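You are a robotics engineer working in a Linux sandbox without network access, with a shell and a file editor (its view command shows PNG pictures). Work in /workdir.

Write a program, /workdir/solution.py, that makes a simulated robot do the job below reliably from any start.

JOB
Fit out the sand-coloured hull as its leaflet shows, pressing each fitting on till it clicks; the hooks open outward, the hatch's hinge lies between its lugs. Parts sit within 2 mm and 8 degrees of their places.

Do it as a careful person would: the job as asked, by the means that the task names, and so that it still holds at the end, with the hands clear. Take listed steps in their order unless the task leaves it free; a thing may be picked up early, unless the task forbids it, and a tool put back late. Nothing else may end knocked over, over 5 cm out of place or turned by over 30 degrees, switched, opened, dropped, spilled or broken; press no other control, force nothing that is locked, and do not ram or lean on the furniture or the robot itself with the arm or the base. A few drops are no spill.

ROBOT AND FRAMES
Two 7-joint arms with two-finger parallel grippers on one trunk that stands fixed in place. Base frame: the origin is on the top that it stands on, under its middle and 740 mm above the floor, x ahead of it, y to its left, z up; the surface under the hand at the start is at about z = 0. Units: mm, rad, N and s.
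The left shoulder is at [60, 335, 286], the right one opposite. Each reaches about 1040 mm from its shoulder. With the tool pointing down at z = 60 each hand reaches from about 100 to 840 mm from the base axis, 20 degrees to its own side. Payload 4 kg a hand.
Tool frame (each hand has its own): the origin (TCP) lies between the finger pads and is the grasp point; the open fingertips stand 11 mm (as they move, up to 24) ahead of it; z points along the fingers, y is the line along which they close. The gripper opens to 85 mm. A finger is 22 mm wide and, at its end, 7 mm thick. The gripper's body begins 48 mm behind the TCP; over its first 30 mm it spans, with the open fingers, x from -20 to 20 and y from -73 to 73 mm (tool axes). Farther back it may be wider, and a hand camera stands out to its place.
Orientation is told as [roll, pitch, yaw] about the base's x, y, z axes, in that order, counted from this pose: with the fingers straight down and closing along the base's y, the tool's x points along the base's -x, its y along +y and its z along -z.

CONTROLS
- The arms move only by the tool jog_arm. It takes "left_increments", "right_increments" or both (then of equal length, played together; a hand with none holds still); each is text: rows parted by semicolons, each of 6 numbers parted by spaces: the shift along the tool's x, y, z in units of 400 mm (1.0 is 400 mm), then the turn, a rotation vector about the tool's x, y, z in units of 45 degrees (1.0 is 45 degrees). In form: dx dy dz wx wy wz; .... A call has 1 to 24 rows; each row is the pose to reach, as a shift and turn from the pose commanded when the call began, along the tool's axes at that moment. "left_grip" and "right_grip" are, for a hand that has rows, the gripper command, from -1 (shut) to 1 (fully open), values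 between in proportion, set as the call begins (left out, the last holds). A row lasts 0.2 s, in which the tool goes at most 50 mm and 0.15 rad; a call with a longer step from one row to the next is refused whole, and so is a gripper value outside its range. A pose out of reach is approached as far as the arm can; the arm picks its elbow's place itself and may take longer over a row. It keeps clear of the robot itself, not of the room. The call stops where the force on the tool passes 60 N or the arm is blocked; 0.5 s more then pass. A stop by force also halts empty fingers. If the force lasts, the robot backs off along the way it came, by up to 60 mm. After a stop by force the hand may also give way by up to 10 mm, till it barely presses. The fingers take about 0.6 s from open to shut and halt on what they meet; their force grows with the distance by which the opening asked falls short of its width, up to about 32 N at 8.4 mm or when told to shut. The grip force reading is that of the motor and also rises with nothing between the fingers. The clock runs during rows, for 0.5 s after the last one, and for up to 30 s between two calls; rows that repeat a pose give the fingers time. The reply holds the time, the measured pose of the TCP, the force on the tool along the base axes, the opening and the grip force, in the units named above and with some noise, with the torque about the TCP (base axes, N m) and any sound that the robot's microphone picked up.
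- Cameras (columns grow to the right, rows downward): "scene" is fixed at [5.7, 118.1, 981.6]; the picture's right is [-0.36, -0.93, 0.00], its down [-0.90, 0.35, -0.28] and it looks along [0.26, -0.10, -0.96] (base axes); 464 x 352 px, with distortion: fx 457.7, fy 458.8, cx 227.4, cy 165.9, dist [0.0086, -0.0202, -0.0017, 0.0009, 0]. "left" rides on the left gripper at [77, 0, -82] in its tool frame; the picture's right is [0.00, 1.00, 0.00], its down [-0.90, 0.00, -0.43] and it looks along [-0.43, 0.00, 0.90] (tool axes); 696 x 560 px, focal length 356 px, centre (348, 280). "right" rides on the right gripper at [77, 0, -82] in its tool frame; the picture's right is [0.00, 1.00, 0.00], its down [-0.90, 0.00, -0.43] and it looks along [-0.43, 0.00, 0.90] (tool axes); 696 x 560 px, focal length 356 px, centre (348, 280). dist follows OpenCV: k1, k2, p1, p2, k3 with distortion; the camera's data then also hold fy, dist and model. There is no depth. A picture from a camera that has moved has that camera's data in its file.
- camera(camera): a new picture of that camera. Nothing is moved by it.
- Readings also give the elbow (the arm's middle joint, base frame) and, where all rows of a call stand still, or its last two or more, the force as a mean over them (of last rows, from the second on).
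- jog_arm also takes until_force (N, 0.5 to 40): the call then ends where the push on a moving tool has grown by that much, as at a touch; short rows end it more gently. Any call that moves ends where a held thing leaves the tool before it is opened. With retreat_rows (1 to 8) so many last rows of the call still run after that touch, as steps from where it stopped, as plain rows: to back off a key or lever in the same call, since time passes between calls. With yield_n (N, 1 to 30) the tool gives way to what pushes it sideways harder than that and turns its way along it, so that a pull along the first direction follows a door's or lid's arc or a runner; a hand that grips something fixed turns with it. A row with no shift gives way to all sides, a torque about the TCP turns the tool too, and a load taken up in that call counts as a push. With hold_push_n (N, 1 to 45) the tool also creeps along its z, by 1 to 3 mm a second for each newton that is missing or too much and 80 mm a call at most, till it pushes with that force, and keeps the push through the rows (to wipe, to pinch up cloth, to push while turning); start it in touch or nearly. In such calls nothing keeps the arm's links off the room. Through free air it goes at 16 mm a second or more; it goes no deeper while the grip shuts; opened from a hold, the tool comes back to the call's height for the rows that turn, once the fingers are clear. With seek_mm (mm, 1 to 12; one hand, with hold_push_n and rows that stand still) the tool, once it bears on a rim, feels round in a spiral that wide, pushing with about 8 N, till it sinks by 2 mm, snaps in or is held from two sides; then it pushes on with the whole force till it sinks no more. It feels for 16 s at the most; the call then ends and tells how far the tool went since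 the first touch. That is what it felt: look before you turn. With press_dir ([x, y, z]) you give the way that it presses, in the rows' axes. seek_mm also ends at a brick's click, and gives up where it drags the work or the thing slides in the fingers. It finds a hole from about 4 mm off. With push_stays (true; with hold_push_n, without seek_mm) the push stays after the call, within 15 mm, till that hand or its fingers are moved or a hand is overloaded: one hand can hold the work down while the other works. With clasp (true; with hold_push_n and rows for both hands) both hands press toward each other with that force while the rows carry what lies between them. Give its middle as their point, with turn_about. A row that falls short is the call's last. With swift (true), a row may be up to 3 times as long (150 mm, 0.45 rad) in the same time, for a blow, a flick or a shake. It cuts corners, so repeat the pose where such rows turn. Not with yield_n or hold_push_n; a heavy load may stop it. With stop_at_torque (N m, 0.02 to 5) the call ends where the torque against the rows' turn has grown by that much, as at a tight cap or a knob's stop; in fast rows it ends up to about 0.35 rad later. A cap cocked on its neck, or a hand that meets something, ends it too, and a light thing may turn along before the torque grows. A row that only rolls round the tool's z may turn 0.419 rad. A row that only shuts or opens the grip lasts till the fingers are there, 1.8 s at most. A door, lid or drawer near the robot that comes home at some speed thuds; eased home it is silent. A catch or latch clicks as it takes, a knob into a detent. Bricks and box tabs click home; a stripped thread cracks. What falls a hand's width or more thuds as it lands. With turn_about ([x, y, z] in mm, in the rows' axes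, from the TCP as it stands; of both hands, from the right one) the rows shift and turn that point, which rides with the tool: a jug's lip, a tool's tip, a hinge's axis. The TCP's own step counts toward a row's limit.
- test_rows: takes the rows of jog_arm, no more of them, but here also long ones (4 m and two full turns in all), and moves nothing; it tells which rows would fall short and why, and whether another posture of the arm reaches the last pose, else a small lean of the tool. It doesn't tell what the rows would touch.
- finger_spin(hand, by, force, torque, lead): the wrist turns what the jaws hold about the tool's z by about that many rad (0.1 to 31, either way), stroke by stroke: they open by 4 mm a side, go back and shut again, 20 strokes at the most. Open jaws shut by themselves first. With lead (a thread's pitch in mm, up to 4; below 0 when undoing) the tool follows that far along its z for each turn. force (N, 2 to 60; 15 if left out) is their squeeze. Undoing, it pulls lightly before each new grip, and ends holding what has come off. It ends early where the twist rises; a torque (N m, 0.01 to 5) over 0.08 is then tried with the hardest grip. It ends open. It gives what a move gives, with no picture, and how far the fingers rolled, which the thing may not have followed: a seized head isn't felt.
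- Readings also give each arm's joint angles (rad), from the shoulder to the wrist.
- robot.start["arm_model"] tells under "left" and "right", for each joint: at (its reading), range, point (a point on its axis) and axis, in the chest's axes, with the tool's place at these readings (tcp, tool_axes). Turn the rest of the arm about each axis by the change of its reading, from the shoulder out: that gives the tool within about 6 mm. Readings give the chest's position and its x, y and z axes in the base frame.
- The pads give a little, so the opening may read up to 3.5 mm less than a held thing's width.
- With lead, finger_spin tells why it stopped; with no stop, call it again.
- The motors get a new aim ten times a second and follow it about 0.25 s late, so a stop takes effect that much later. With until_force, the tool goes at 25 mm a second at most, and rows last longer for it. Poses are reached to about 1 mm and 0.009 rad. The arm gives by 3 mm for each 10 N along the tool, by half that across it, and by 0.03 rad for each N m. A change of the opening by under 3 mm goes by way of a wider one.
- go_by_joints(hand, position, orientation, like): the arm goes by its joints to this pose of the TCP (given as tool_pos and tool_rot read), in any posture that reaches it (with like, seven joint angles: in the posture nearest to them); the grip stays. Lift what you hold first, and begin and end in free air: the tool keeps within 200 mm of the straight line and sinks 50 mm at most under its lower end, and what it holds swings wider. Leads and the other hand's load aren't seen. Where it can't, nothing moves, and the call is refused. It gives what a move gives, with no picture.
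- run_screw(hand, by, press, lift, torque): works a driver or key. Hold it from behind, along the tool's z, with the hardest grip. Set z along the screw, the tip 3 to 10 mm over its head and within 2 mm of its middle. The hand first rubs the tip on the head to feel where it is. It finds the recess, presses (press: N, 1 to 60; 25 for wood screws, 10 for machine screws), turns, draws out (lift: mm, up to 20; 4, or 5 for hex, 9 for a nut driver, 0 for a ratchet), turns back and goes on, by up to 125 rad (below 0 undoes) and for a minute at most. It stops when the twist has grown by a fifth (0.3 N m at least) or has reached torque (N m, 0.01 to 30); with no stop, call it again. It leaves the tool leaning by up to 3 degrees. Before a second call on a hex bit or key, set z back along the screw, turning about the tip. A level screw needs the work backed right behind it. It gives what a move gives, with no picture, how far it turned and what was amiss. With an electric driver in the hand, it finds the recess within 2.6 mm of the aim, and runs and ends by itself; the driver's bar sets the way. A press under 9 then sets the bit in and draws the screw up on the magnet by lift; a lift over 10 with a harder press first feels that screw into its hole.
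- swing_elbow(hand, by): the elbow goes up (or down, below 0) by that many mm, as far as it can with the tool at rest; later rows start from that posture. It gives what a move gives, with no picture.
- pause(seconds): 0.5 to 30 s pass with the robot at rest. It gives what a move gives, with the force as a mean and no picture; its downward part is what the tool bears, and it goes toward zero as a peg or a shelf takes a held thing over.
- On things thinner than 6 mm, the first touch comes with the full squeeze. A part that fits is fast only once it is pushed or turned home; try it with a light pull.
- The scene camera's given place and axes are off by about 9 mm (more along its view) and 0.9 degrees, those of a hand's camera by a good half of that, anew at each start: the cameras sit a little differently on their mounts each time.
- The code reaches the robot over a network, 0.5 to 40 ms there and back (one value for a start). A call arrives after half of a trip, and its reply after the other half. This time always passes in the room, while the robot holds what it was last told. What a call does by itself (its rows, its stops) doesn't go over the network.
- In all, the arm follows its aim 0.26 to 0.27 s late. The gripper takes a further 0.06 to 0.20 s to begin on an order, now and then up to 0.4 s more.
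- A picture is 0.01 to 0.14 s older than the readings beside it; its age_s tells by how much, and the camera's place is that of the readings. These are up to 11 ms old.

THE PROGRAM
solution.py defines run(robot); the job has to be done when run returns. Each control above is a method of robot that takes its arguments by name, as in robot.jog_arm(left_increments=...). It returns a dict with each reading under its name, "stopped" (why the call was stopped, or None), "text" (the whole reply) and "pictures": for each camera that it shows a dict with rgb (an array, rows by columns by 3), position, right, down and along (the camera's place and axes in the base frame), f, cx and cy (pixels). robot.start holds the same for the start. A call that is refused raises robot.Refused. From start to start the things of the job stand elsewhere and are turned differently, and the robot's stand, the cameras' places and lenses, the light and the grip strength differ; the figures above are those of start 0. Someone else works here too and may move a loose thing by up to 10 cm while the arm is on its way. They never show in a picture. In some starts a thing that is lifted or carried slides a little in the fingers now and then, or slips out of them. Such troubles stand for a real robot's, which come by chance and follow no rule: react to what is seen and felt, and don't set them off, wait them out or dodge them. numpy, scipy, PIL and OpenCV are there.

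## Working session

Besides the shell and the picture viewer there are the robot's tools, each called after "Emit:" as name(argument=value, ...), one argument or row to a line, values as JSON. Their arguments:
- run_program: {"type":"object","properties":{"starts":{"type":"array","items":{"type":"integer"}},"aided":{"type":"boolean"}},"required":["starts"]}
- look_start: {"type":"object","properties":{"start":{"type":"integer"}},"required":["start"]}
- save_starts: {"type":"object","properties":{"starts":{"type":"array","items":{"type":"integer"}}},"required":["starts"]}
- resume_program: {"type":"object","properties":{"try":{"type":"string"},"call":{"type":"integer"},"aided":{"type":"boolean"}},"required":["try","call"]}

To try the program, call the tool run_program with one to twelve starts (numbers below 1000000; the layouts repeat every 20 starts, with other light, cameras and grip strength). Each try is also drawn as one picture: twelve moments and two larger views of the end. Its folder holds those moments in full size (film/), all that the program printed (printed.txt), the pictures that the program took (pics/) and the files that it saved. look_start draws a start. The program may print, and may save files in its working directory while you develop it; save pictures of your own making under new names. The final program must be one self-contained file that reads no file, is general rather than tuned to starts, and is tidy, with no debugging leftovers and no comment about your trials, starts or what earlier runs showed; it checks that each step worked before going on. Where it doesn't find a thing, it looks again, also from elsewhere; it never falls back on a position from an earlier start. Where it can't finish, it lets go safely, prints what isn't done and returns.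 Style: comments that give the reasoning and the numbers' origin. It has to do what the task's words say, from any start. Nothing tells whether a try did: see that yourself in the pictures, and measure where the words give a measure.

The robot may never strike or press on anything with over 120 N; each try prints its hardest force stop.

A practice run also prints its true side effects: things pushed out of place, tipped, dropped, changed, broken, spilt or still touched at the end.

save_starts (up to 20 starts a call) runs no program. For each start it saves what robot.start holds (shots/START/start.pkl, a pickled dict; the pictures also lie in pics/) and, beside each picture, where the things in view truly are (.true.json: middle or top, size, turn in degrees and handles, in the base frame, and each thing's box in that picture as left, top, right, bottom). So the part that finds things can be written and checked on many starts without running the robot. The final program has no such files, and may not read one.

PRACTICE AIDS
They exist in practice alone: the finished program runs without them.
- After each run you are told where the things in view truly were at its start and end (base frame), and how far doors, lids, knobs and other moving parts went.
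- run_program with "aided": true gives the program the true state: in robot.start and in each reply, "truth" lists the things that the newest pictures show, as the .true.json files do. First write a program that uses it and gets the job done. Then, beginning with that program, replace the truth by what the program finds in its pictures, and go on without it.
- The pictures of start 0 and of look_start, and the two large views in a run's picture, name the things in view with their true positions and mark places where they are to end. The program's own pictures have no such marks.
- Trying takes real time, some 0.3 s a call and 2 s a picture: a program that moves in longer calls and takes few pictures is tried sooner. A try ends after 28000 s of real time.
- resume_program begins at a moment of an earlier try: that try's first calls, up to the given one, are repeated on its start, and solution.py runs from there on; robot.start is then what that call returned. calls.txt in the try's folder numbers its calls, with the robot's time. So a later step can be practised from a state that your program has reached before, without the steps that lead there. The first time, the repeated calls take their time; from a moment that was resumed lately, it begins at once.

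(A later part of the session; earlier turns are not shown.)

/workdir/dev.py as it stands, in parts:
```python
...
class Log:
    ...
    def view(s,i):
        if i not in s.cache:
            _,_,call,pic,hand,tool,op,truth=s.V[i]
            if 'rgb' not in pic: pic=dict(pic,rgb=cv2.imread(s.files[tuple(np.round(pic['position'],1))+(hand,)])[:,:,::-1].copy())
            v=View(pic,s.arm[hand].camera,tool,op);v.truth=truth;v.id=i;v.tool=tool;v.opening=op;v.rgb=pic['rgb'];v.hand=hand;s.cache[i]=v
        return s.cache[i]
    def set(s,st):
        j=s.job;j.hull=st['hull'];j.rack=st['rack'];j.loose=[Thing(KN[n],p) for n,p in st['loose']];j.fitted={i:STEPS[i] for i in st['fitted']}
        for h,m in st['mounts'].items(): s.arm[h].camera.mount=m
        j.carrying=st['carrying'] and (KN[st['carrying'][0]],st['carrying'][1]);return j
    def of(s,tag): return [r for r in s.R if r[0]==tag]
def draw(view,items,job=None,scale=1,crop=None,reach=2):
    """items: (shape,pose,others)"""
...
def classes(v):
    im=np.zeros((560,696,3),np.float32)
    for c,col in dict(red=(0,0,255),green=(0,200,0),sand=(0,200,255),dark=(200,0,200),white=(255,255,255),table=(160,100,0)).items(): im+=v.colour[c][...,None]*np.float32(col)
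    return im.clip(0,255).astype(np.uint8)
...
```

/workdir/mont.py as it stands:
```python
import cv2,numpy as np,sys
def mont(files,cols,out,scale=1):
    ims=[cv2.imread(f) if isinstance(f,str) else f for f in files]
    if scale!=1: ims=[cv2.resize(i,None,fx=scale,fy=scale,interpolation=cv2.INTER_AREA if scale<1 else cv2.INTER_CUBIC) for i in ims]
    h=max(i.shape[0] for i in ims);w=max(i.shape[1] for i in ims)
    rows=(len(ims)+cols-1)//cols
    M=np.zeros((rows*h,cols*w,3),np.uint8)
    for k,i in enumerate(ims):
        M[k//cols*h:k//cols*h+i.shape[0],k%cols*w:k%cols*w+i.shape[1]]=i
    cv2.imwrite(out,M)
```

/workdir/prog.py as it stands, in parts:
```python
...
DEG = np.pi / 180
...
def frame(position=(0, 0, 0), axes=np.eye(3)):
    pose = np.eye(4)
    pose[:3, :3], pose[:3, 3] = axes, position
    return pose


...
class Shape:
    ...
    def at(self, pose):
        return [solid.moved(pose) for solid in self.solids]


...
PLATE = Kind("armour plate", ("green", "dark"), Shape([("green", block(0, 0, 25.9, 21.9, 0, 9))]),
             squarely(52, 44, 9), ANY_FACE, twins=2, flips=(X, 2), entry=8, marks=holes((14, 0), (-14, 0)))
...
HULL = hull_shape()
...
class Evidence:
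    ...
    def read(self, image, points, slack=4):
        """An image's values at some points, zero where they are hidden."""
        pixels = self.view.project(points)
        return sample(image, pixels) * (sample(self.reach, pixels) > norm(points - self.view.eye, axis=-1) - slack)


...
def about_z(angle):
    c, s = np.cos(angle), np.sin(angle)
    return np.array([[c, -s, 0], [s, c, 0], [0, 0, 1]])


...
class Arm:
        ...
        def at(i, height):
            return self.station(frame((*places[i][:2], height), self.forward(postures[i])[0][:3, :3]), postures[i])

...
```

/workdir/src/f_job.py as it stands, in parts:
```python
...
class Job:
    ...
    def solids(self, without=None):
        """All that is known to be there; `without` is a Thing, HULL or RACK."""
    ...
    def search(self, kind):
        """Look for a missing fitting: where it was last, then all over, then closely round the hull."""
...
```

Emit:
run_program(
  starts=[1,4,5,10,11,13,18,19],
  aided=true,
)

```text
start 1: the program ran to its end; ended at 781 s after 461 calls; force stops 0; side effects: none; picture: runs/018_start1/film.png
truly, at the start (base frame, mm): large mud flap middle [297.0, 349.0, 27.0], turned -91.0 degrees; large mud flap middle [296.0, 313.0, 27.0], turned -91.0 degrees; large mud flap middle [295.0, 277.0, 27.0], turned -91.0 degrees; large mud flap middle [295.0, 241.0, 27.0], turned -91.0 degrees; large tow hook middle [294.0, 202.0, 26.0], turned -91.0 degrees; large tow hook middle [302.0, 99.0, 19.0], turned 76.0 degrees; large spare wheel middle [233.0, 100.0, 7.0], turned -26.0 degrees; large armour plate middle [242.0, -69.0, 5.0], turned 102.0 degrees; large hatch cover middle [210.0, 219.0, 6.0], turned 172.0 degrees; large stowage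 box middle [272.0, 19.0, 11.0], turned 97.0 degrees; large sand-coloured hull middle [415.0, 115.0, 36.0], turned -90.0 degrees; leaflet middle [608.0, 89.0, 133.0], turned -92.0 degrees; road wheel middle [409.0, -218.0, 10.0], turned -90.0 degrees; road wheel middle [337.0, -218.0, 10.0], turned -90.0 degrees; toothed drive wheel middle [481.0, -218.0, 10.0], turned -90.0 degrees; road wheel middle [265.0, -218.0, 10.0], turned -90.0 degrees
truly, at the end (base frame, mm): large mud flap middle [364.0, 267.0, 35.0], turned -90.0 degrees; large mud flap middle [468.0, 267.0, 35.0], turned -90.0 degrees; large mud flap middle [363.0, -47.0, 35.0], turned -90.0 degrees; large mud flap middle [467.0, -47.0, 35.0], turned -91.0 degrees; large tow hook middle [399.0, -48.0, 43.0], turned -89.0 degrees; large tow hook middle [431.0, -48.0, 43.0], turned -90.0 degrees; large spare wheel middle [415.0, -10.0, 59.0], turned -10.0 degrees; large armour plate middle [415.0, 90.0, 57.0], turned 90.0 degrees; large hatch cover middle [415.0, 177.0, 58.0], turned -90.0 degrees; large stowage box middle [416.0, 272.0, 41.0], turned 90.0 degrees
All ten fittings have clicked on and sit in their places.

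start 4: the program ran to its end; ended at 1051 s after 602 calls; force stops 0; side effects: none; picture: runs/018_start4/film.png
truly, at the start (base frame, mm): large mud flap middle [280.0, 262.0, 27.0], turned -94.0 degrees; large mud flap middle [278.0, 226.0, 27.0], turned -94.0 degrees; large mud flap middle [276.0, 190.0, 27.0], turned -94.0 degrees; large mud flap middle [273.0, 154.0, 27.0], turned -94.0 degrees; large tow hook middle [271.0, 115.0, 26.0], turned -94.0 degrees; large tow hook middle [268.0, 79.0, 26.0], turned -94.0 degrees; large spare wheel middle [235.0, -113.0, 7.0], turned -135.0 degrees; large armour plate middle [187.0, 97.0, 5.0], turned -127.0 degrees; large hatch cover middle [202.0, 231.0, 6.0], turned 85.0 degrees; large stowage box middle [149.0, 26.0, 11.0], turned 63.0 degrees; large sand-coloured hull middle [415.0, 65.0, 36.0], turned -90.0 degrees; fittings rack middle [274.0, 172.0, 8.0], turned -94.0 degrees; leaflet middle [628.0, 18.0, 133.0], turned -90.0 degrees; road wheel middle [409.0, -268.0, 10.0], turned -90.0 degrees; road wheel middle [337.0, -268.0, 10.0], turned -90.0 degrees; toothed drive wheel middle [481.0, -268.0, 10.0], turned -90.0 degrees
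truly, at the end (base frame, mm): large mud flap middle [364.0, 218.0, 35.0], turned 90.0 degrees; large mud flap middle [468.0, 217.0, 35.0], turned -90.0 degrees; large tow hook middle [399.0, -98.0, 43.0], turned -90.0 degrees; large tow hook middle [431.0, -98.0, 43.0], turned -90.0 degrees; large spare wheel middle [416.0, -60.0, 59.0], turned -120.0 degrees; large armour plate middle [416.0, 40.0, 57.0], turned -90.0 degrees; large hatch cover middle [416.0, 127.0, 58.0], turned -90.0 degrees; large stowage box middle [416.0, 222.0, 41.0], turned 90.0 degrees
All ten fittings have clicked on and sit in their places.

start 5: the program ran to its end; ended at 1007 s after 570 calls; force stops 0; side effects: none; picture: runs/018_start5/film.png
truly, at the start (base frame, mm): large mud flap middle [255.0, 323.0, 27.0], turned -86.0 degrees; large mud flap middle [257.0, 287.0, 27.0], turned -86.0 degrees; large mud flap middle [260.0, 251.0, 27.0], turned -86.0 degrees; large mud flap middle [263.0, 215.0, 27.0], turned -86.0 degrees; large tow hook middle [278.0, 78.0, 19.0], turned 88.0 degrees; large tow hook middle [302.0, 140.0, 13.0], turned 6.0 degrees; large spare wheel middle [160.0, 227.0, 7.0], turned -22.0 degrees; large armour plate middle [172.0, -50.0, 5.0], turned 25.0 degrees; large hatch cover middle [289.0, -109.0, 6.0], turned -123.0 degrees; large stowage box middle [251.0, -40.0, 11.0], turned -92.0 degrees; large sand-coloured hull middle [415.0, 65.0, 36.0], turned -90.0 degrees; leaflet middle [618.0, 69.0, 133.0], turned -95.0 degrees; fittings rack middle [261.0, 233.0, 8.0], turned -86.0 degrees; road wheel middle [409.0, -268.0, 10.0], turned -90.0 degrees; road wheel middle [337.0, -268.0, 10.0], turned -90.0 degrees;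 toothed drive wheel middle [481.0, -268.0, 10.0], turned -90.0 degrees
truly, at the end (base frame, mm): large mud flap middle [362.0, 217.0, 35.0], turned 90.0 degrees; large mud flap middle [466.0, 217.0, 35.0], turned 90.0 degrees; large mud flap middle [363.0, -97.0, 35.0], turned 90.0 degrees; large mud flap middle [467.0, -97.0, 35.0], turned 89.0 degrees; large tow hook middle [431.0, -98.0, 43.0], turned -90.0 degrees; large tow hook middle [399.0, -98.0, 43.0], turned -90.0 degrees; large spare wheel middle [415.0, -60.0, 59.0], turned -93.0 degrees; large armour plate middle [415.0, 40.0, 57.0], turned 90.0 degrees; large hatch cover middle [415.0, 127.0, 58.0], turned -90.0 degrees; large stowage box middle [414.0, 222.0, 41.0], turned -90.0 degrees
All ten fittings have clicked on and sit in their places.

start 10: the program ran to its end; ended at 1328 s after 658 calls; force stops 0; side effects: none; picture: runs/018_start10/film.png
truly, at the start (base frame, mm): large mud flap middle [260.0, 514.0, 27.0], turned -86.0 degrees; large mud flap middle [263.0, 478.0, 27.0], turned -86.0 degrees; large mud flap middle [266.0, 442.0, 27.0], turned -86.0 degrees; large mud flap middle [268.0, 406.0, 27.0], turned -86.0 degrees; large tow hook middle [271.0, 367.0, 26.0], turned -86.0 degrees; large tow hook middle [298.0, 215.0, 19.0], turned -162.0 degrees; large spare wheel middle [242.0, 576.0, 7.0], turned 29.0 degrees; large armour plate middle [51.0, 128.0, 5.0], turned -156.0 degrees; large hatch cover middle [242.0, 204.0, 6.0], turned 155.0 degrees; large stowage box middle [149.0, 175.0, 11.0], turned 173.0 degrees; road wheel middle [409.0, -68.0, 10.0], turned -90.0 degrees; road wheel middle [337.0, -68.0, 10.0], turned -90.0 degrees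; toothed drive wheel middle [481.0, -68.0, 10.0], turned -90.0 degrees; road wheel middle [265.0, -68.0, 10.0], turned -90.0 degrees; large sand-coloured hull middle [415.0, 265.0, 36.0], turned -90.0 degrees; fittings rack middle [267.0, 424.0, 8.0], turned -86.0 degrees
truly, at the end (base frame, mm): large mud flap middle [363.0, 417.0, 35.0], turned -90.0 degrees; large mud flap middle [467.0, 417.0, 35.0], turned -90.0 degrees; large mud flap middle [363.0, 103.0, 35.0], turned 91.0 degrees; large mud flap middle [467.0, 103.0, 35.0], turned -90.0 degrees; large tow hook middle [399.0, 101.0, 43.0], turned -90.0 degrees; large tow hook middle [431.0, 101.0, 43.0], turned -90.0 degrees; large spare wheel middle [415.0, 140.0, 59.0], turned 27.0 degrees; large armour plate middle [415.0, 240.0, 57.0], turned 90.0 degrees; large hatch cover middle [415.0, 327.0, 58.0], turned -90.0 degrees; large stowage box middle [415.0, 422.0, 41.0], turned 90.0 degrees
All ten fittings have clicked on and sit in their places.

start 11: the program ran to its end; ended at 1389 s after 748 calls; force stops 0; side effects: none; picture: runs/018_start11/film.png
truly, at the start (base frame, mm): large mud flap middle [290.0, 319.0, 27.0], turned -92.0 degrees; large mud flap middle [288.0, 283.0, 27.0], turned -92.0 degrees; large mud flap middle [287.0, 247.0, 27.0], turned -92.0 degrees; large mud flap middle [286.0, 211.0, 27.0], turned -92.0 degrees; large tow hook middle [238.0, 66.0, 19.0], turned 38.0 degrees; large tow hook middle [238.0, 133.0, 5.0], turned 117.0 degrees; large spare wheel middle [216.0, -11.0, 7.0], turned 40.0 degrees; large armour plate middle [289.0, -122.0, 5.0], turned -35.0 degrees; large hatch cover middle [161.0, 61.0, 6.0], turned -24.0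 degrees; large stowage box middle [202.0, -86.0, 11.0], turned 44.0 degrees; large sand-coloured hull middle [415.0, 65.0, 36.0], turned -90.0 degrees; leaflet middle [617.0, 107.0, 133.0], turned -84.0 degrees; fittings rack middle [286.0, 229.0, 8.0], turned -92.0 degrees; road wheel middle [409.0, -268.0, 10.0], turned -90.0 degrees; road wheel middle [337.0, -268.0, 10.0], turned -90.0 degrees; toothed drive wheel middle [481.0, -268.0, 10.0], turned -90.0 degrees
truly, at the end (base frame, mm): large mud flap middle [362.0, 217.0, 35.0], turned 90.0 degrees; large mud flap middle [466.0, 217.0, 35.0], turned -92.0 degrees; large mud flap middle [364.0, -97.0, 35.0], turned -92.0 degrees; large mud flap middle [468.0, -97.0, 35.0], turned -90.0 degrees; large tow hook middle [432.0, -98.0, 43.0], turned -90.0 degrees; large tow hook middle [400.0, -98.0, 43.0], turned -90.0 degrees; large spare wheel middle [415.0, -60.0, 59.0], turned 70.0 degrees; large armour plate middle [415.0, 40.0, 57.0], turned -90.0 degrees; large hatch cover middle [415.0, 127.0, 58.0], turned -90.0 degrees; large stowage box middle [414.0, 222.0, 41.0], turned 89.0 degrees
All ten fittings have clicked on and sit in their places.

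start 13: the program ran to its end; ended at 101 s after 44 calls; force stops 0; side effects: none; picture: runs/018_start13/film.png
truly, at the start (base frame, mm): large mud flap middle [253.0, 413.0, 27.0], turned -90.0 degrees; large mud flap middle [253.0, 377.0, 27.0], turned -90.0 degrees; large mud flap middle [252.0, 341.0, 27.0], turned -90.0 degrees; large mud flap middle [252.0, 305.0, 27.0], turned -90.0 degrees; large tow hook middle [252.0, 265.0, 26.0], turned -90.0 degrees; large tow hook middle [251.0, 229.0, 26.0], turned -90.0 degrees; large spare wheel middle [315.0, 105.0, 7.0], turned 17.0 degrees; large armour plate middle [182.0, -111.0, 5.0], turned -58.0 degrees; large hatch cover middle [244.0, 125.0, 6.0], turned -143.0 degrees; large stowage box middle [452.0, -75.0, 11.0], turned -133.0 degrees; large sand-coloured hull middle [415.0, 165.0, 36.0], turned -90.0 degrees; leaflet middle [635.0, 78.0, 133.0], turned -90.0 degrees; road wheel middle [409.0, -168.0, 10.0], turned -90.0 degrees; road wheel middle [337.0, -168.0, 10.0], turned -90.0 degrees; fittings rack middle [252.0, 323.0, 8.0], turned -90.0 degrees; toothed drive wheel middle [481.0, -168.0, 10.0], turned -90.0 degrees
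truly, at the end (base frame, mm): large mud flap middle [253.0, 413.0, 27.0], turned -90.0 degrees; large mud flap middle [253.0, 377.0, 27.0], turned -90.0 degrees; large mud flap middle [252.0, 341.0, 27.0], turned -90.0 degrees; large mud flap middle [252.0, 305.0, 27.0], turned -90.0 degrees; large tow hook middle [252.0, 265.0, 26.0], turned -90.0 degrees; large tow hook middle [251.0, 229.0, 26.0], turned -90.0 degrees; large spare wheel middle [315.0, 105.0, 7.0], turned 17.0 degrees; large armour plate middle [182.0, -111.0, 5.0], turned -58.0 degrees; large hatch cover middle [244.0, 125.0, 6.0], turned -143.0 degrees; large stowage box middle [452.0, -75.0, 11.0], turned -133.0 degrees; fittings rack middle [252.0, 323.0, 8.0], turned -90.0 degrees; large sand-coloured hull middle [415.0, 165.0, 36.0], turned -90.0 degrees
n.py", line 1360, in study
    e.explain(RACK.at(self.rack) if self.rack is not None else [])
    ~~~~~~~~~^^^^^^^^^^^^^^^^^^^^^^^^^^^^^^^^^^^^^^^^^^^^^^^^^^^^^
  File "solution.py", line 570, in explain
    reach, met = cast(solids, self.view.eye, self.rays.reshape(-1, 3))
                 ~~~~^^^^^^^^^^^^^^^^^^^^^^^^^^^^^^^^^^^^^^^^^^^^^^^^^
  File "solution.py", line 123, in cast
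    spheres = np.array([solid.ball for solid in solids]) - [*eye, 0]
              ~~~~~~~~~~~~~~~~~~~~~~~~~~~~~~~~~~~~~~~~~~~^~~~~~~~~~~
ValueError: operands could not be broadcast together with shapes (0,) (4,)

start 18: the program ran to its end; ended at 1052 s after 412 calls; force stops 0; side effects: none; picture: runs/018_start18/film.png
truly, at the start (base frame, mm): large mud flap middle [260.0, 284.0, 27.0], turned -83.0 degrees; large mud flap middle [264.0, 249.0, 27.0], turned -83.0 degrees; large mud flap middle [269.0, 213.0, 27.0], turned -83.0 degrees; large mud flap middle [273.0, 177.0, 27.0], turned -83.0 degrees; large tow hook middle [278.0, 138.0, 26.0], turned -83.0 degrees; large tow hook middle [315.0, 75.0, 7.0], turned 27.0 degrees; large spare wheel middle [193.0, 113.0, 7.0], turned 140.0 degrees; large armour plate middle [333.0, -180.0, 5.0], turned -1.0 degrees; large hatch cover middle [168.0, 190.0, 6.0], turned -162.0 degrees; large stowage box middle [256.0, -143.0, 11.0], turned -84.0 degrees; large sand-coloured hull middle [415.0, 65.0, 36.0], turned -90.0 degrees; fittings rack middle [271.0, 195.0, 8.0], turned -83.0 degrees; leaflet middle [624.0, 83.0, 133.0], turned -91.0 degrees
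truly, at the end (base frame, mm): large mud flap middle [260.0, 284.0, 27.0], turned -83.0 degrees; large mud flap middle [264.0, 249.0, 27.0], turned -83.0 degrees; large mud flap middle [269.0, 213.0, 27.0], turned -83.0 degrees; large mud flap middle [273.0, 177.0, 27.0], turned -83.0 degrees; large tow hook middle [278.0, 138.0, 26.0], turned -83.0 degrees; large tow hook middle [315.0, 75.0, 7.0], turned 27.0 degrees; large spare wheel middle [193.0, 113.0, 7.0], turned 140.0 degrees; large armour plate middle [354.0, 40.0, 68.0], turned 76.0 degrees; large hatch cover middle [168.0, 190.0, 6.0], turned -162.0 degrees; large stowage box middle [256.0, -143.0, 11.0], turned -84.0 degrees
Stopped: armour plate: the fingers cannot get at it.
Not fitted: armour plate, hatch cover, spare wheel, stowage box, tow hook, tow hook, mud flap, mud flap, mud flap, mud flap.

start 19: the program ran to its end; ended at 829 s after 482 calls; force stops 0; side effects: none; picture: runs/018_start19/film.png
truly, at the start (base frame, mm): large mud flap middle [276.0, 295.0, 27.0], turned -109.0 degrees; large mud flap middle [265.0, 261.0, 27.0], turned -109.0 degrees; large mud flap middle [253.0, 227.0, 27.0], turned -109.0 degrees; large mud flap middle [241.0, 193.0, 27.0], turned -109.0 degrees; large tow hook middle [228.0, 156.0, 26.0], turned -109.0 degrees; large tow hook middle [228.0, 7.0, 19.0], turned 15.0 degrees; large spare wheel middle [300.0, -26.0, 7.0], turned 134.0 degrees; large armour plate middle [74.0, -206.0, 5.0], turned 159.0 degrees; large hatch cover middle [132.0, -113.0, 6.0], turned -61.0 degrees; large stowage box middle [294.0, -140.0, 11.0], turned 64.0 degrees; large sand-coloured hull middle [415.0, 65.0, 36.0], turned -90.0 degrees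; leaflet middle [633.0, 125.0, 133.0], turned -88.0 degrees; fittings rack middle [247.0, 210.0, 8.0], turned -109.0 degrees; road wheel middle [409.0, -268.0, 10.0], turned -90.0 degrees; road wheel middle [337.0, -268.0, 10.0], turned -90.0 degrees; toothed drive wheel middle [481.0, -268.0, 10.0], turned -90.0 degrees
truly, at the end (base frame, mm): large mud flap middle [467.0, 217.0, 35.0], turned -90.0 degrees; large mud flap middle [363.0, 218.0, 35.0], turned -90.0 degrees; large mud flap middle [363.0, -96.0, 35.0], turned -93.0 degrees; large mud flap middle [467.0, -97.0, 35.0], turned -90.0 degrees; large tow hook middle [399.0, -98.0, 43.0], turned -90.0 degrees; large tow hook middle [431.0, -98.0, 43.0], turned -90.0 degrees; large spare wheel middle [415.0, -60.0, 59.0], turned 119.0 degrees; large armour plate middle [415.0, 40.0, 57.0], turned -90.0 degrees; large hatch cover middle [415.0, 127.0, 58.0], turned -90.0 degrees; large stowage box middle [415.0, 222.0, 41.0], turned 90.0 degrees
All ten fittings have clicked on and sit in their places.
```

```bash
cd /workdir; for s in 1 4 5 10 11 13 18 19; do echo "--- $s"; grep -h "END\|XX\|!!\|PRESS\|SEARCH\|pop\|DOWN" runs/018_start$s/trace.txt | sed "s/'snap', //g" | cut -c1-170 | head -24; done
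```

```text
--- 1
[461] END real 782 sim 781.0 ['snap'] {'go_by_joints': 403, 'pause': 71, 'camera': 103, 'jog_arm': 113}
--- 4
[58] XX attempt Setback it is no longer where it was
[58]    SEARCH armour plate [186.79  96.8    5.23]
[78] XX attempt Blocked no free way there
[213] XX attempt Dropped it slipped out of the fingers
[213]    SEARCH stowage box [186.42  77.45  17.75]
[386] XX attempt Dropped it slipped out of the fingers
[386]    SEARCH mud flap [ 353.5  -160.82   27.43]
[502]    PRESS mud flap
[602] END real 1057 sim 1051.4 ['snap'] {'go_by_joints': 547, 'pause': 98, 'camera': 145, 'jog_arm': 146}
--- 5
[282] plan 0.1s left DOWN [208.6  -9.5   6. ] z[0.87 0.5  0.  ] x[-0. -0.  1.] w 8 tip [-1.1  0.  29.6] tilt 9/10 cam [-0.9 -0.5 -0.2] spare 14 8 cost 0.04 0.08 q3 0.0 0.
[313] plan 0.4s left DOWN [222.8   3.9   0. ] z[0. 0. 1.] x[ 0.5  -0.87  0.  ] w 8 tip [ 1.3  0.  23.7] tilt 40/50 cam [ 0.3 -0.6 -0.8] spare 14 8 cost 0.26 0.07 q3 0.0 0
[425]    >> jog_arm heard: pop
[426]    PRESS mud flap
[467]    >> jog_arm heard: pop
[468]    PRESS mud flap
[543]    PRESS mud flap
[570] END real 1056 sim 1006.6 ['pop', 'pop', 'snap'] {'go_by_joints': 553, 'pause': 89, 'camera': 125, 'jog_arm': 185}
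--- 10
[70] XX attempt Setback no view of the place
[77] XX attempt Setback no view of the place
[89] XX attempt Blocked no free way there
[95] XX attempt Blocked no free way there
[102] XX attempt Setback no view of the place
[109] XX attempt Setback no view of the place
[116] XX attempt Setback no view of the place
[127] !! refused go_by_joints it found no way there; nothing moved {'hand': 'left', 'position': [83.19039391291477, 130.81310943272481, 150.0], 'like': [1.141496352942043
[203] XX attempt Blocked no free way there
[393]    >> jog_arm heard: pop
[394]    PRESS mud flap
[466] !! refused go_by_joints it found no way there; nothing moved {'hand': 'right', 'position': [468.41976778840814, 415.98611458329106, 65.00097039195816], 'like': [0.9
[466] XX attempt Blocked it found no way there; nothing moved
[467] !! refused go_by_joints it found no way there; nothing moved {'hand': 'right', 'position': [495.4773779636475, 348.3647296009459, 308.00389704602594], 'like': [1.03
[496]    >> go_by_joints heard: pop
[506]    >> jog_arm heard: pop
[507]    PRESS mud flap
[507] XX attempt Blocked the fingers cannot get at its top
[532]    >> go_by_joints heard: pop
[543]    >> jog_arm heard: pop
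[544]    PRESS mud flap
[544] XX attempt Blocked the fingers cannot get at its top
[555]    PRESS mud flap
[555] XX attempt Blocked the fingers cannot get at its top
--- 11
[72] XX attempt Dropped it slipped out of the fingers
[72]    SEARCH armour plate [354.41  40.26  74.67]
[120] XX attempt Setback the fingers met something on the way down
[121]    SEARCH armour plate [356.51  35.3   64.52]
[162]    PRESS armour plate
[171] XX attempt Setback it has not clicked
[181]    PRESS armour plate
[196] XX attempt Setback it does not sit on its place
[219] !! refused go_by_joints it found no way there; nothing moved {'hand': 'left', 'position': [397.34213147545887, 40.27274263107274, 118.08979557179791], 'like': [1.11
[219] XX attempt Blocked it found no way there; nothing moved
[365] XX attempt Setback it is no longer where it was
[365]    SEARCH stowage box [201.71 -86.35  11.22]
[477] plan 0.6s left DOWN [219.4  18.6   6.6] z[ 0.5  -0.86 -0.07] x[-0.87 -0.5   0.  ] w 21 tip [ 4.5  2.5 27.5] tilt 4/4 cam [ 0.5 -0.9 -0.1] spare 14 8 cost 0.17 0.19 
[505] plan 0.6s left DOWN [221.1  -2.2   0. ] z[0. 0. 1.] x[0.87 0.5  0.  ] w 21 tip [ 4.5 -4.  18.3] tilt 54/40 cam [ 0.4 -0.7 -0.6] spare 14 8 cost 0.39 0.07 q3 -0.7 0.
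[517] XX attempt Setback it lies askew in the fingers
[747] END real 1445 sim 1389.3 ['snap'] {'go_by_joints': 777, 'pause': 126, 'camera': 183, 'jog_arm': 198}
--- 13
[44] END real 75 sim 100.8 [] {'go_by_joints': 42, 'pause': 9, 'camera': 16}
--- 18
[71] XX attempt Dropped it slipped out of the fingers
[71]    SEARCH armour plate [355.31  40.05  73.73]
[119] XX attempt Setback it is no longer where it was
[119]    SEARCH armour plate [356.72  38.93  61.6 ]
[211] XX attempt Setback it is not to be found
[211]    SEARCH armour plate None
[249] XX attempt Setback it is no longer where it was
[249]    SEARCH armour plate [349.27  38.98  69.45]
[272] XX attempt Setback it is no longer where it was
[284] XX attempt Blocked the fingers cannot get at it
[297] XX attempt Setback it is no longer where it was
[308] plan 6.9s left DOWN [206.1 -27.8  25.9] z[ 0.87 -0.5   0.  ] x[-0.  0.  1.] w 44 tip [20.5  0.  17.3] tilt 37/10 cam [ 0.9 -0.5 -0.2] spare 14 8 cost 0.26 0.07 q3 0
[313] XX attempt Setback it is no longer where it was
[314]    SEARCH armour plate [354.42  53.7   23.4 ]
[357] XX attempt Blocked the fingers cannot get at it
[366] XX attempt Blocked the fingers cannot get at it
[375] plan 3.8s left DOWN [191.1 -27.8  21.9] z[ 0.87 -0.5   0.  ] x[0.5  0.87 0.  ] w 52 tip [ 0.  12.8 -3.6] tilt 14/20 cam [ 0.8 -0.5 -0.3] spare 14 8 cost 0.08 0.07 q
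[380] XX attempt Setback it is no longer where it was
[393] XX attempt Blocked the fingers cannot get at it
[402] XX attempt Blocked the fingers cannot get at it
[411] XX attempt Blocked the fingers cannot get at it
[411] XX work Setback armour plate: the fingers cannot get at it
[412] END real 1056 sim 1051.9 [] {'go_by_joints': 539, 'pause': 89, 'camera': 139, 'jog_arm': 19}
--- 19
[72] XX attempt Setback no view of the place
[263]    PRESS tow hook
[482] END real 836 sim 828.6 ['snap'] {'go_by_joints': 428, 'pause': 76, 'camera': 114, 'jog_arm': 119}
```

```bash
cd /workdir; sed -n '/== attempt/,$p' runs/018_start11/trace.txt | cut -c1-190 | head -48; python - <<'E'
import re
for s,a,b in ((11,63,73),(18,62,72)):
    T=open(f'runs/018_start{s}/replies.txt').read().split('\n#')
    for t in T:
        n=int(t.lstrip('#').split()[0])
        if a<=n<=b:
            g=lambda k:re.search(k+r': (.*)',t).group(1) if re.search(k+r': (.*)',t) else ''
            print(n,t.split()[1],g('time_s'),g('left_tool_pos'),g('left_tool_rot'),g('left_ft_force'),g('left_grip_width'))
E
```

```text
[47] == attempt armour plate [  0.   -24.52  52.  ] setbacks 0 t 91.8
[56] study [16, 17, 18] 1.5s hull [414.85  64.57  -0.13] -0.04 rack [286.3 228.6] n 10
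[56]     + armour plate [ 288.5 -121.5    5.1] err [-0.5  0.5  0.1] yaw 145/-35 tilt 0/0
[56] plan 1.3s left seat w 44 tip [0.  0.  4.5] tilt 0/0 cam [-0. -1. -0.] spare 14 8 cost 0.00 0.07 q3 0.0 0.0
[60]    pickview 19 m 0.95 a 0.99
[68]    measure 20 w 44.2 m 0.93 a 1.00 [ 0.08 -0.02 -0.11 -0.24  0.28 -0.02] err [-0.3  0.   0.2] yaw 145/-35 tilt 0/0 hull [-0.31 -0.87]
[72]    >> go_by_joints stopped (left hand): the held thing left the tool; the commanded pose is now the measured one
[72] XX attempt Dropped it slipped out of the fingers
[72] == attempt armour plate [  0.   -24.52  52.  ] setbacks 1 t 144.6
[72]    SEARCH armour plate [354.41  40.26  74.67]
[82] study [21, 22, 23] 10.0s hull [414.87  64.44  -0.13] -0.04 rack [286.7 229.1] n 10
[82]     + tow hook [237.6  66.2  19.3] err [-0.4  0.2  0.3] yaw 38/38 tilt 0/0
[82]     + tow hook [238.1 133.8   5.5] err [0.1 0.8 0.5] yaw 119/117 tilt 94/94
[82]     + mud flap [351.7  50.8   8.1] err [  65.7 -160.2  -18.9] yaw 85/-92 tilt 66/0
[106] study [24, 25, 26, 27, 28, 29, 30, 31] 42.6s hull [415.09  64.36  -0.13] -0.02 rack [286.6 228.6] n 11
[106]     + armour plate [354.2  42.   67.7] err [-4.8  2.  -0.3] yaw 15/-76 tilt 2/0
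[106]     + stowage box [201.8 -86.4  11.3] err [-0.2 -0.4  0.3] yaw -136/44 tilt 0/0
[106]     + spare wheel [215.5 -10.7   7.3] err [-0.5  0.3  0.3] yaw 1/40 tilt 0/0
[106]     + hatch cover [160.6  60.9   5.7] err [-0.5 -0.1 -0.3] yaw -24/-24 tilt 0/0
[106]     + mud flap [288.9 283.3  25.8] err [ 0.9  0.3 -1.2] yaw 91/-92 tilt 2/0
[106]     + mud flap [286.1 211.   27.1] err [ 0.1 -0.   0.1] yaw 89/-92 tilt 0/0
[106]     + mud flap [290.  318.8  27. ] err [-0.  -0.2 -0. ] yaw 89/-92 tilt 1/0
[106]     + mud flap [287.5 247.1  26.1] err [ 0.5  0.1 -0.9] yaw 91/-92 tilt 2/0
[106]     + tow hook [237.7  66.   19.1] err [-0.3 -0.   0.1] yaw 38/38 tilt 0/0
[106]     + tow hook [238.1 133.2   5.5] err [0.1 0.2 0.5] yaw 118/117 tilt 94/94
[115] study [32, 33, 34] 1.8s hull [415.06  64.52  -0.13] -0.05 rack [286.5 228.9] n 11
[115]     + armour plate [356.5  35.3  64.5] err [-2.5 -4.7 -3.5] yaw 13/-76 tilt 12/0
[115] plan 0.2s left seat w 44 tip [0.  0.  4.5] tilt 12/0 cam [-0. -1. -0.] spare 14 8 cost 0.05 0.07 q3 0.0 0.0
[119]    pickview 35 m 0.37 a 0.97
[120]    >> jog_arm stopped in row 1 (left hand): the force on the tool changed by as much as was asked; the commanded pose now lies on the row's line, as far along as the tool got
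[120] XX attempt Setback the fingers met something on the way down
[121] == attempt armour plate [  0.   -24.52  52.  ] setbacks 2 t 264.4
[121]    SEARCH armour plate [356.51  35.3   64.52]
[131] study [36, 37, 38] 3.6s hull [414.97  64.51  -0.13] -0.07 rack [286.5 229. ] n 11
[131]     + tow hook [237.7 133.4   5.4] err [-0.3  0.4  0.4] yaw 118/117 tilt 94/94
[131]     + tow hook [237.6  66.1  19.2] err [-0.4  0.1  0.2] yaw 36/38 tilt 0/0
[131]     + armour plate [342.5  34.9  51.3] err [-17.5  -4.1 -16.7] yaw 103/-78 tilt 91/0
[140] study [39, 40, 41] 1.9s hull [414.97  64.58  -0.13] -0.07 rack [286.5 229.3] n 11
[140] plan 1.4s left seat w 52 tip [ 0.  16.3 10.3] tilt 41/50 cam [-0.6  0.  -0.8] spare 14 8 cost 0.20 0.25 q3 0.0 0.0
[144]    pickview 42 m 0.50 a 0.76
[150]    measure 43 w 52.0 m 0.31 a 0.70 [-1.12  0.22  2.32 -0.27 -1.28  0.3 ] err [-15.8  -4.  -16.9] yaw 102/-78 tilt 90/0 hull [0.52 0.18]
[155]    measure 44 w 52.0 m 0.23 a 0.98 [-1.13  0.05 -0.33  0.04 -2.35 -0.23] err [ 15.    0.1 -15.5] yaw 90/-90 tilt 2/86 hull [-1.34  0.05]
[159]    push 6 {} foot [ -0.08 -24.71  53.92] F [0.2 1.  6. ]
[160]    push 14 {} foot [  0.37 -24.94  53.92] F [-2.8  1.  14.3]
[162]    PRESS armour plate
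[168]    push 12 {} foot [  5.31 -24.83  34.18] F [-1.8  2.  11.2]
[171]    sits True [45] m 0.17 a 0.81 armour plate [0.6  0.77 0.63] err [ 18.1  -0.2 -16.9] yaw -90/-90 tilt 1/90
[171] XX attempt Setback it has not clicked
63 go_by_joints 134.2 [287.7, -122.0, 26.5] [0.0, 0.0, 2.526] [0.3, 0.2, 0.0] 58.3
64 go_by_joints 134.9 [287.8, -122.0, 26.5] [0.0, 0.0, 2.526] [-0.2, -0.7, 0.4] 58.3
65 jog_arm 136.4 [287.8, -122.0, 26.8] [-0.002, 0.0, 2.526] [-0.5, 0.0, -0.6] 44.2
66 go_by_joints 137.2 [287.5, -122.0, 45.2] [-0.002, 0.0, 2.526] [0.5, 0.0, -0.9] 44.2
67 pause 138.3 [287.6, -122.0, 44.8] [-0.002, 0.0, 2.526] [0.4, -0.2, -0.2] 44.2
68 camera     
69 go_by_joints 139.8 [290.0, -67.6, 53.2] [-0.007, -0.002, 2.342] [-0.3, 0.2, -1.1] 44.2
70 go_by_joints 141.3 [292.1, -14.0, 53.2] [-0.003, 0.003, 2.164] [-0.2, -0.1, -0.7] 44.2
71 go_by_joints 142.8 [294.5, 40.2, 100.8] [-0.003, -0.005, 1.981] [0.1, 0.3, -0.4] 44.2
72 go_by_joints 144.6 [354.4, 40.2, 100.8] [0.0, -0.005, 1.775] [-0.8, -0.3, -0.7] 33.3
73 jog_arm 145.7 [354.4, 40.2, 100.8] [0.0, -0.005, 1.775] [-0.6, 0.2, -0.6] 84.6
62 jog_arm 136.5 [333.2, -179.5, 26.7] [-0.004, 0.003, -0.009] [0.4, -0.4, -0.1] 44.1
63 go_by_joints 137.3 [333.4, -180.1, 44.7] [-0.004, 0.003, -0.009] [-0.2, -0.6, -0.4] 44.1
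64 pause 138.4 [333.6, -179.8, 44.2] [-0.004, 0.003, -0.009] [0.0, -0.6, -0.3] 44.1
65 camera     
66 go_by_joints 139.4 [333.9, -179.9, 60.2] [-0.004, 0.003, -0.009] [-0.5, 0.0, 0.4] 44.1
67 go_by_joints 140.8 [294.7, -164.7, 59.7] [-0.002, 0.004, 0.173] [0.6, 0.0, 0.2] 44.1
68 go_by_joints 142.3 [294.8, -96.2, 60.4] [-0.004, 0.003, 0.461] [0.5, -0.5, -0.4] 44.1
69 go_by_joints 143.7 [295.6, -27.9, 60.2] [-0.003, 0.001, 0.759] [0.3, -0.5, -1.0] 44.1
70 go_by_joints 144.9 [296.0, 41.3, 100.7] [0.0, 0.006, 1.054] [0.4, -0.2, 0.2] 44.1
71 go_by_joints 146.6 [355.3, 40.0, 99.9] [0.002, 0.002, 1.312] [-0.1, -0.2, -1.2] 33.4
72 jog_arm 147.8 [355.0, 39.7, 99.9] [0.002, 0.002, 1.312] [0.0, 0.3, 0.3] 85.0
```

```bash
cd /workdir; python - <<'E'
from dev import *
L=Log('018_start11');ims=[];cl=[]
S={r[1][0]:r for r in L.of('studied')}
j=L.set(S[32][2]);p=frame([359,40,63.5],about_z(14*DEG))
for i in (21,22,32,33,34):
    v=L.view(i);im=draw(v,[(PLATE.shape,p,j.solids()[:-100] if 0 else HULL.at(j.hull))],scale=1.9,crop=([359,40,60],100));ims.append((255*(im/255.)**.6).astype(np.uint8))
    v.rgb=classes(v)[:,:,::-1];cl.append(draw(v,[],scale=1.9,crop=([359,40,60],100)))
mont(ims+cl,5,'v/a.png')
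E
```

```text
(no output)
```

View /workdir/v/a.png

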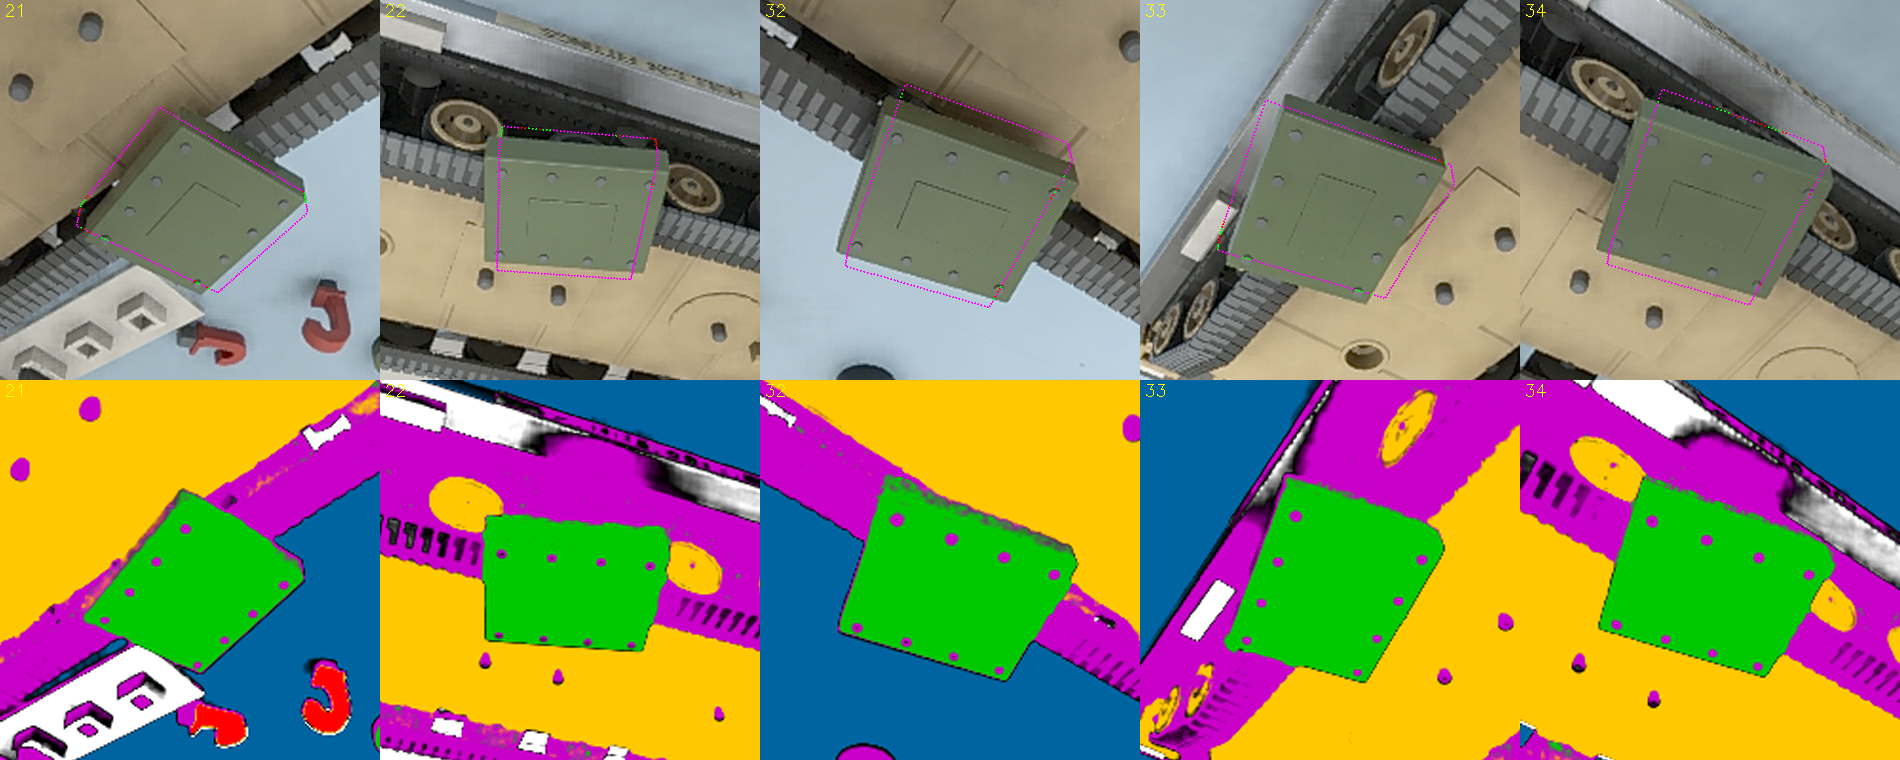

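```bash
cd /workdir; f(){ awk -F'[][]' -v a=$2 -v b=$3 '$2>=a && $2<=b' runs/018_start$1/trace.txt | grep -v "study\|    + " | cut -c1-175; }; f 5 405 435; f 5 452 476; f 5 530 552; f 4 485 510; f 10 380 402; f 10 450 545; f 19 250 270
```

```text
[408]    measure 84 w 21.9 m 0.80 a 1.00 [ 0.37  0.17 -0.19 -0.21  0.76  0.23] err [ 0.1  0.6 -0.1] yaw 96/-85 tilt 1/0 hull [-0.4  -0.03]
[421]    measure 85 w 21.9 m 0.71 a 0.96 [-0.04  0.05  0.09 -0.15 -0.2   0.21] err [ 0.5 -0.3  0.5] yaw -90/88 tilt 0/2 hull [0.1  0.26]
[424]    >> jog_arm heard: snap
[424]    push 6 {} foot [  52.7  -162.43   16.29] F [-0.7 -1.   6. ]
[425]    >> jog_arm heard: pop
[426]    PRESS mud flap
[431]    >> jog_arm heard: snap
[431]    push 12 {} foot [  42.51 -162.53   36.8 ] F [-3.7  3.7 11.7]
[434]    sits True [86] m 0.57 a 0.84 mud flap [0.43 0.39 0.81] err [ 0.8  0.3 -0.2] yaw -90/89 tilt 1/0
[434]    -> True
[434] == attempt mud flap [ -52.  -161.6   16. ] setbacks 0 t 748.8
[454]    measure 91 w 22.0 m 0.81 a 1.00 [-0.7   0.15  0.36 -0.14 -2.03  0.11] err [-0.5  0.5  0.4] yaw 95/-86 tilt 2/0 hull [-0.25  0.29]
[464]    measure 92 w 22.0 m 0.80 a 0.98 [ 0.01  0.02 -0.01 -0.07 -0.12  0.07] err [ 0.1 -0.8  0.6] yaw -90/89 tilt 0/1 hull [0.45 0.17]
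[466]    >> jog_arm heard: snap
[466]    push 6 {} foot [ -52.07 -162.56   16.27] F [0.1 0.2 7.7]
[467]    >> jog_arm heard: pop
[468]    PRESS mud flap
[473]    >> jog_arm heard: snap
[473]    push 12 {} foot [ -64.81 -163.07   37.72] F [-0.6  1.6 12.5]
[476]    sits True [93] m 0.90 a 0.98 mud flap [0.55 0.87 1.15] err [-0.3  0.3  0.3] yaw -91/90 tilt 1/0
[476]    -> True
[476] == attempt mud flap [ 52.  152.6  16. ] setbacks 0 t 826.2
[532]    measure 105 w 4.5 m 0.88 a 0.99 [-2.02 -0.17  0.34  0.21 -3.15  0.02] err [-0.8  0.5 -0.6] yaw 94/-86 tilt 3/0 hull [0. 0.]
[538]    measure 106 w 4.5 m 0.87 a 0.98 [-1.29 -0.16  2.95  0.17 -2.76 -0.07] err [ 2.2 -0.2 -3.4] yaw -89/91 tilt 3/3 hull [-0.84  0.06]
[540]    push 6 {} foot [-50.57 152.27  18.3 ] F [ 0.4 -0.4  8.2]
[541]    push 14 {} foot [-49.2  151.31  12.54] F [ 1.2 -0.7 14. ]
[543]    PRESS mud flap
[547]    >> jog_arm heard: snap
[547]    push 12 {} foot [-50.11 151.12  17.47] F [-2.6  0.8 10.1]
[550]    sits True [107] m 0.84 a 0.97 mud flap [0.42 0.69 1.24] err [0.5 0.1 0.2] yaw -91/90 tilt 1/0
[550]    -> True
[486]    push 6 {} foot [ -50.61 -163.17   22.38] F [0.5 1.3 7.4]
[489]    measure 109 w 22.0 m 0.79 a 1.00 [ 0.74  0.03 -0.38  0.04  2.23 -0.09] err [-0.3  0.4  0.1] yaw 90/-91 tilt 2/2 hull [-0.65 -0.5 ]
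[492]    push 6 {} foot [ -51.02 -163.4    22.96] F [0.2 1.5 4.9]
[495]    measure 110 w 22.0 m 0.75 a 1.00 [-0.81 -0.06  0.74  0.13 -1.99 -0.03] err [-0.1  1.1  0.2] yaw 90/-91 tilt 2/0 hull [-0.4  -0.42]
[499]    push 6 {} foot [ -50.69 -163.36   22.33] F [-0.1  0.4  5.8]
[500]    >> jog_arm the left tool went since the first touch: [-0.6, 5.2, -6.6]
[500]    >> jog_arm stopped in row 2 (left hand): it sank and bears again, or is held from two sides; the commanded pose is now the measured one
[500]    push 10 {'rows': 2, 'seek_mm': 3} foot [ -51.64 -157.91   15.54] F [-0.3  0.   1.3]
[502]    PRESS mud flap
[507]    >> jog_arm heard: snap
[507]    push 12 {} foot [ -44.74 -158.99   36.04] F [-1.   2.  11.5]
[510]    sits True [111] m 0.87 a 0.96 mud flap [0.24 0.72 0.77] err [-0.1  0.6  0.5] yaw -90/-90 tilt 1/0
[510]    -> True
[510] == attempt mud flap [ 52.  152.6  16. ] setbacks 0 t 880.3
[388]    measure 84 w 22.0 m 0.73 a 0.96 [-0.03  0.02  0.04  0.02  0.03 -0.14] err [ 0.7 -1.  -1.7] yaw 90/-89 tilt 0/1 hull [0.83 0.2 ]
[392]    >> jog_arm heard: snap
[392]    push 6 {} foot [  52.18 -161.95   15.1 ] F [-1.5 -3.4  6.1]
[393]    >> jog_arm heard: pop
[394]    PRESS mud flap
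[399]    >> jog_arm heard: snap
[399]    push 12 {} foot [  50.14 -161.37   36.29] F [-2.1 -2.4 12.4]
[402]    sits True [85] m 0.80 a 0.94 mud flap [0.43 0.39 0.84] err [-0.2 -0.5 -0.3] yaw -90/-90 tilt 1/0
[402]    -> True
[402] == attempt mud flap [ -52.  -161.6   16. ] setbacks 0 t 794.5
[451] plan 8.2s right seat w 22.0 tip [ 7.9  0.  20.8] tilt 29/30 cam [ 0.  -0.9 -0.5] spare 14 8 cost 0.00 0.09 q3 0.0 0.0
[455]    pickview 96 m 0.82 a 0.98
[461]    measure 97 w 22.0 m 0.87 a 0.99 [-1.52  0.12 -0.39 -0.01 -2.44  0.02] err [-0.8  0.9  0.1] yaw 94/-86 tilt 2/0 hull [-0.56 -0.3 ]
[466]    measure 98 w 22.0 m 0.72 a 0.99 [-3.79  0.07  1.01 -0.03 -9.   -0.  ] err [-0.6  2.   0.3] yaw 90/-90 tilt 9/2 hull [1.37 0.32]
[466] !! refused go_by_joints it found no way there; nothing moved {'hand': 'right', 'position': [468.41976778840814, 415.98611458329106, 65.00097039195816], 'like': [0.979, 1
[466] XX attempt Blocked it found no way there; nothing moved
[467] !! refused go_by_joints it found no way there; nothing moved {'hand': 'right', 'position': [495.4773779636475, 348.3647296009459, 308.00389704602594], 'like': [1.0373038
[468]    >> jog_arm heard: snap
[468]    >> jog_arm stopped in row 1 (right hand): the force on the tool changed by as much as was asked; the commanded pose now lies on the row's line, as far along as the to
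[471] == attempt mud flap [ 52.  152.6  16. ] setbacks 1 t 932.2
[482] plan 8.3s right seat w 22.0 tip [ 8.7  0.  19.5] tilt 39/30 cam [-0.   0.9  0.5] spare 7 8 cost 0.11 0.10 q3 0.0 0.0
[487]    pickview 102 m 0.72 a 0.90
[495]    measure 103 w 22.1 m 0.66 a 0.99 [ 2.31  0.   -9.89 -0.66 -7.63  0.75] err [-0.1  0.2  9.6] yaw 89/-90 tilt 2/3 hull [0. 0.]
[496]    >> go_by_joints heard: pop
[501]    measure 104 w 22.1 m 0.75 a 0.99 [-0.29  0.11  0.42  0.03  0.81 -0.18] err [0.5 0.1 9.1] yaw 90/-89 tilt 1/2 hull [0.27 0.07]
[502]    >> go_by_joints heard: snap
[505]    push 6 {} foot [ 51.91 152.93  26.15] F [-2.5 -2.9  6.9]
[506]    >> jog_arm heard: pop
[507]    PRESS mud flap
[507] XX attempt Blocked the fingers cannot get at its top
[508] == attempt mud flap [ 52.  152.6  16. ] setbacks 2 t 1012.8
[521] plan 14.9s right seat w 22.0 tip [ 7.9  0.  20.8] tilt 30/30 cam [0.  0.9 0.5] spare 7 8 cost 0.11 0.09 q3 0.0 0.0
[526]    pickview 108 m 0.72 a 0.94
[531]    >> jog_arm heard: snap
[532]    >> go_by_joints heard: pop
[534]    measure 109 w 21.8 m 0.14 a 0.99 [-1.54  0.22  4.04 -0.11  0.12 -0.25] err [-0.3  1.   5.3] yaw 90/-90 tilt 0/0 hull [-0.17 -0.62]
[538]    measure 110 w 21.8 m 0.11 a 0.99 [-1.01  0.04  1.27  0.03 -0.37 -0.12] err [-0.2  0.5  3.3] yaw 90/-90 tilt 0/0 hull [ 0.28 -0.02]
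[542]    >> jog_arm heard: snap
[542]    push 6 {} foot [ 52.13 153.22  19.92] F [-1.5 -3.5  5.4]
[543]    >> jog_arm heard: pop
[544]    PRESS mud flap
[544] XX attempt Blocked the fingers cannot get at its top
[544] == attempt mud flap [ 52.  152.6  16. ] setbacks 3 t 1091.2
[251]    measure 57 w 7.9 m 0.45 a 0.75 [-0.15 -0.01  0.05  0.02 -0.38 -0.03] err [ 0.2 -3.  -0.8] yaw -90/-90 tilt 0/7 hull [-0.32 -0.14]
[255]    push 6 {} foot [  16.99 -159.89   29.78] F [-1.1 -0.6  5.9]
[258]    measure 58 w 7.9 m 0.44 a 0.81 [ 0.07 -0.03 -0.13  0.04 -0.03 -0.03] err [ 0.5 -2.7 -1. ] yaw -90/-90 tilt 0/7 hull [0.31 0.11]
[260]    push 6 {} foot [  16.7  -160.24   29.62] F [-0.2 -1.   6. ]
[261]    >> jog_arm the right tool went since the first touch: [-2.3, -2.7, -6.3]
[261]    >> jog_arm stopped in row 2 (right hand): it sank and bears again, or is held from two sides; the commanded pose is now the measured one
[261]    push 10 {'rows': 2, 'seek_mm': 3} foot [  14.98 -163.24   23.51] F [-0.3 -0.1  1.9]
[263]    PRESS tow hook
[267]    >> jog_arm heard: snap
[267]    push 12 {} foot [  18.91 -163.01   33.04] F [-3.4 -1.6 10.9]
[270]    sits True [59] m 0.69 a 0.96 tow hook [1.   0.43 1.31] err [0.7 0.2 0.6] yaw -90/-90 tilt 1/0
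[270]    -> True
[270] == attempt tow hook [ -16.   -160.05   24.  ] setbacks 0 t 476.8
```

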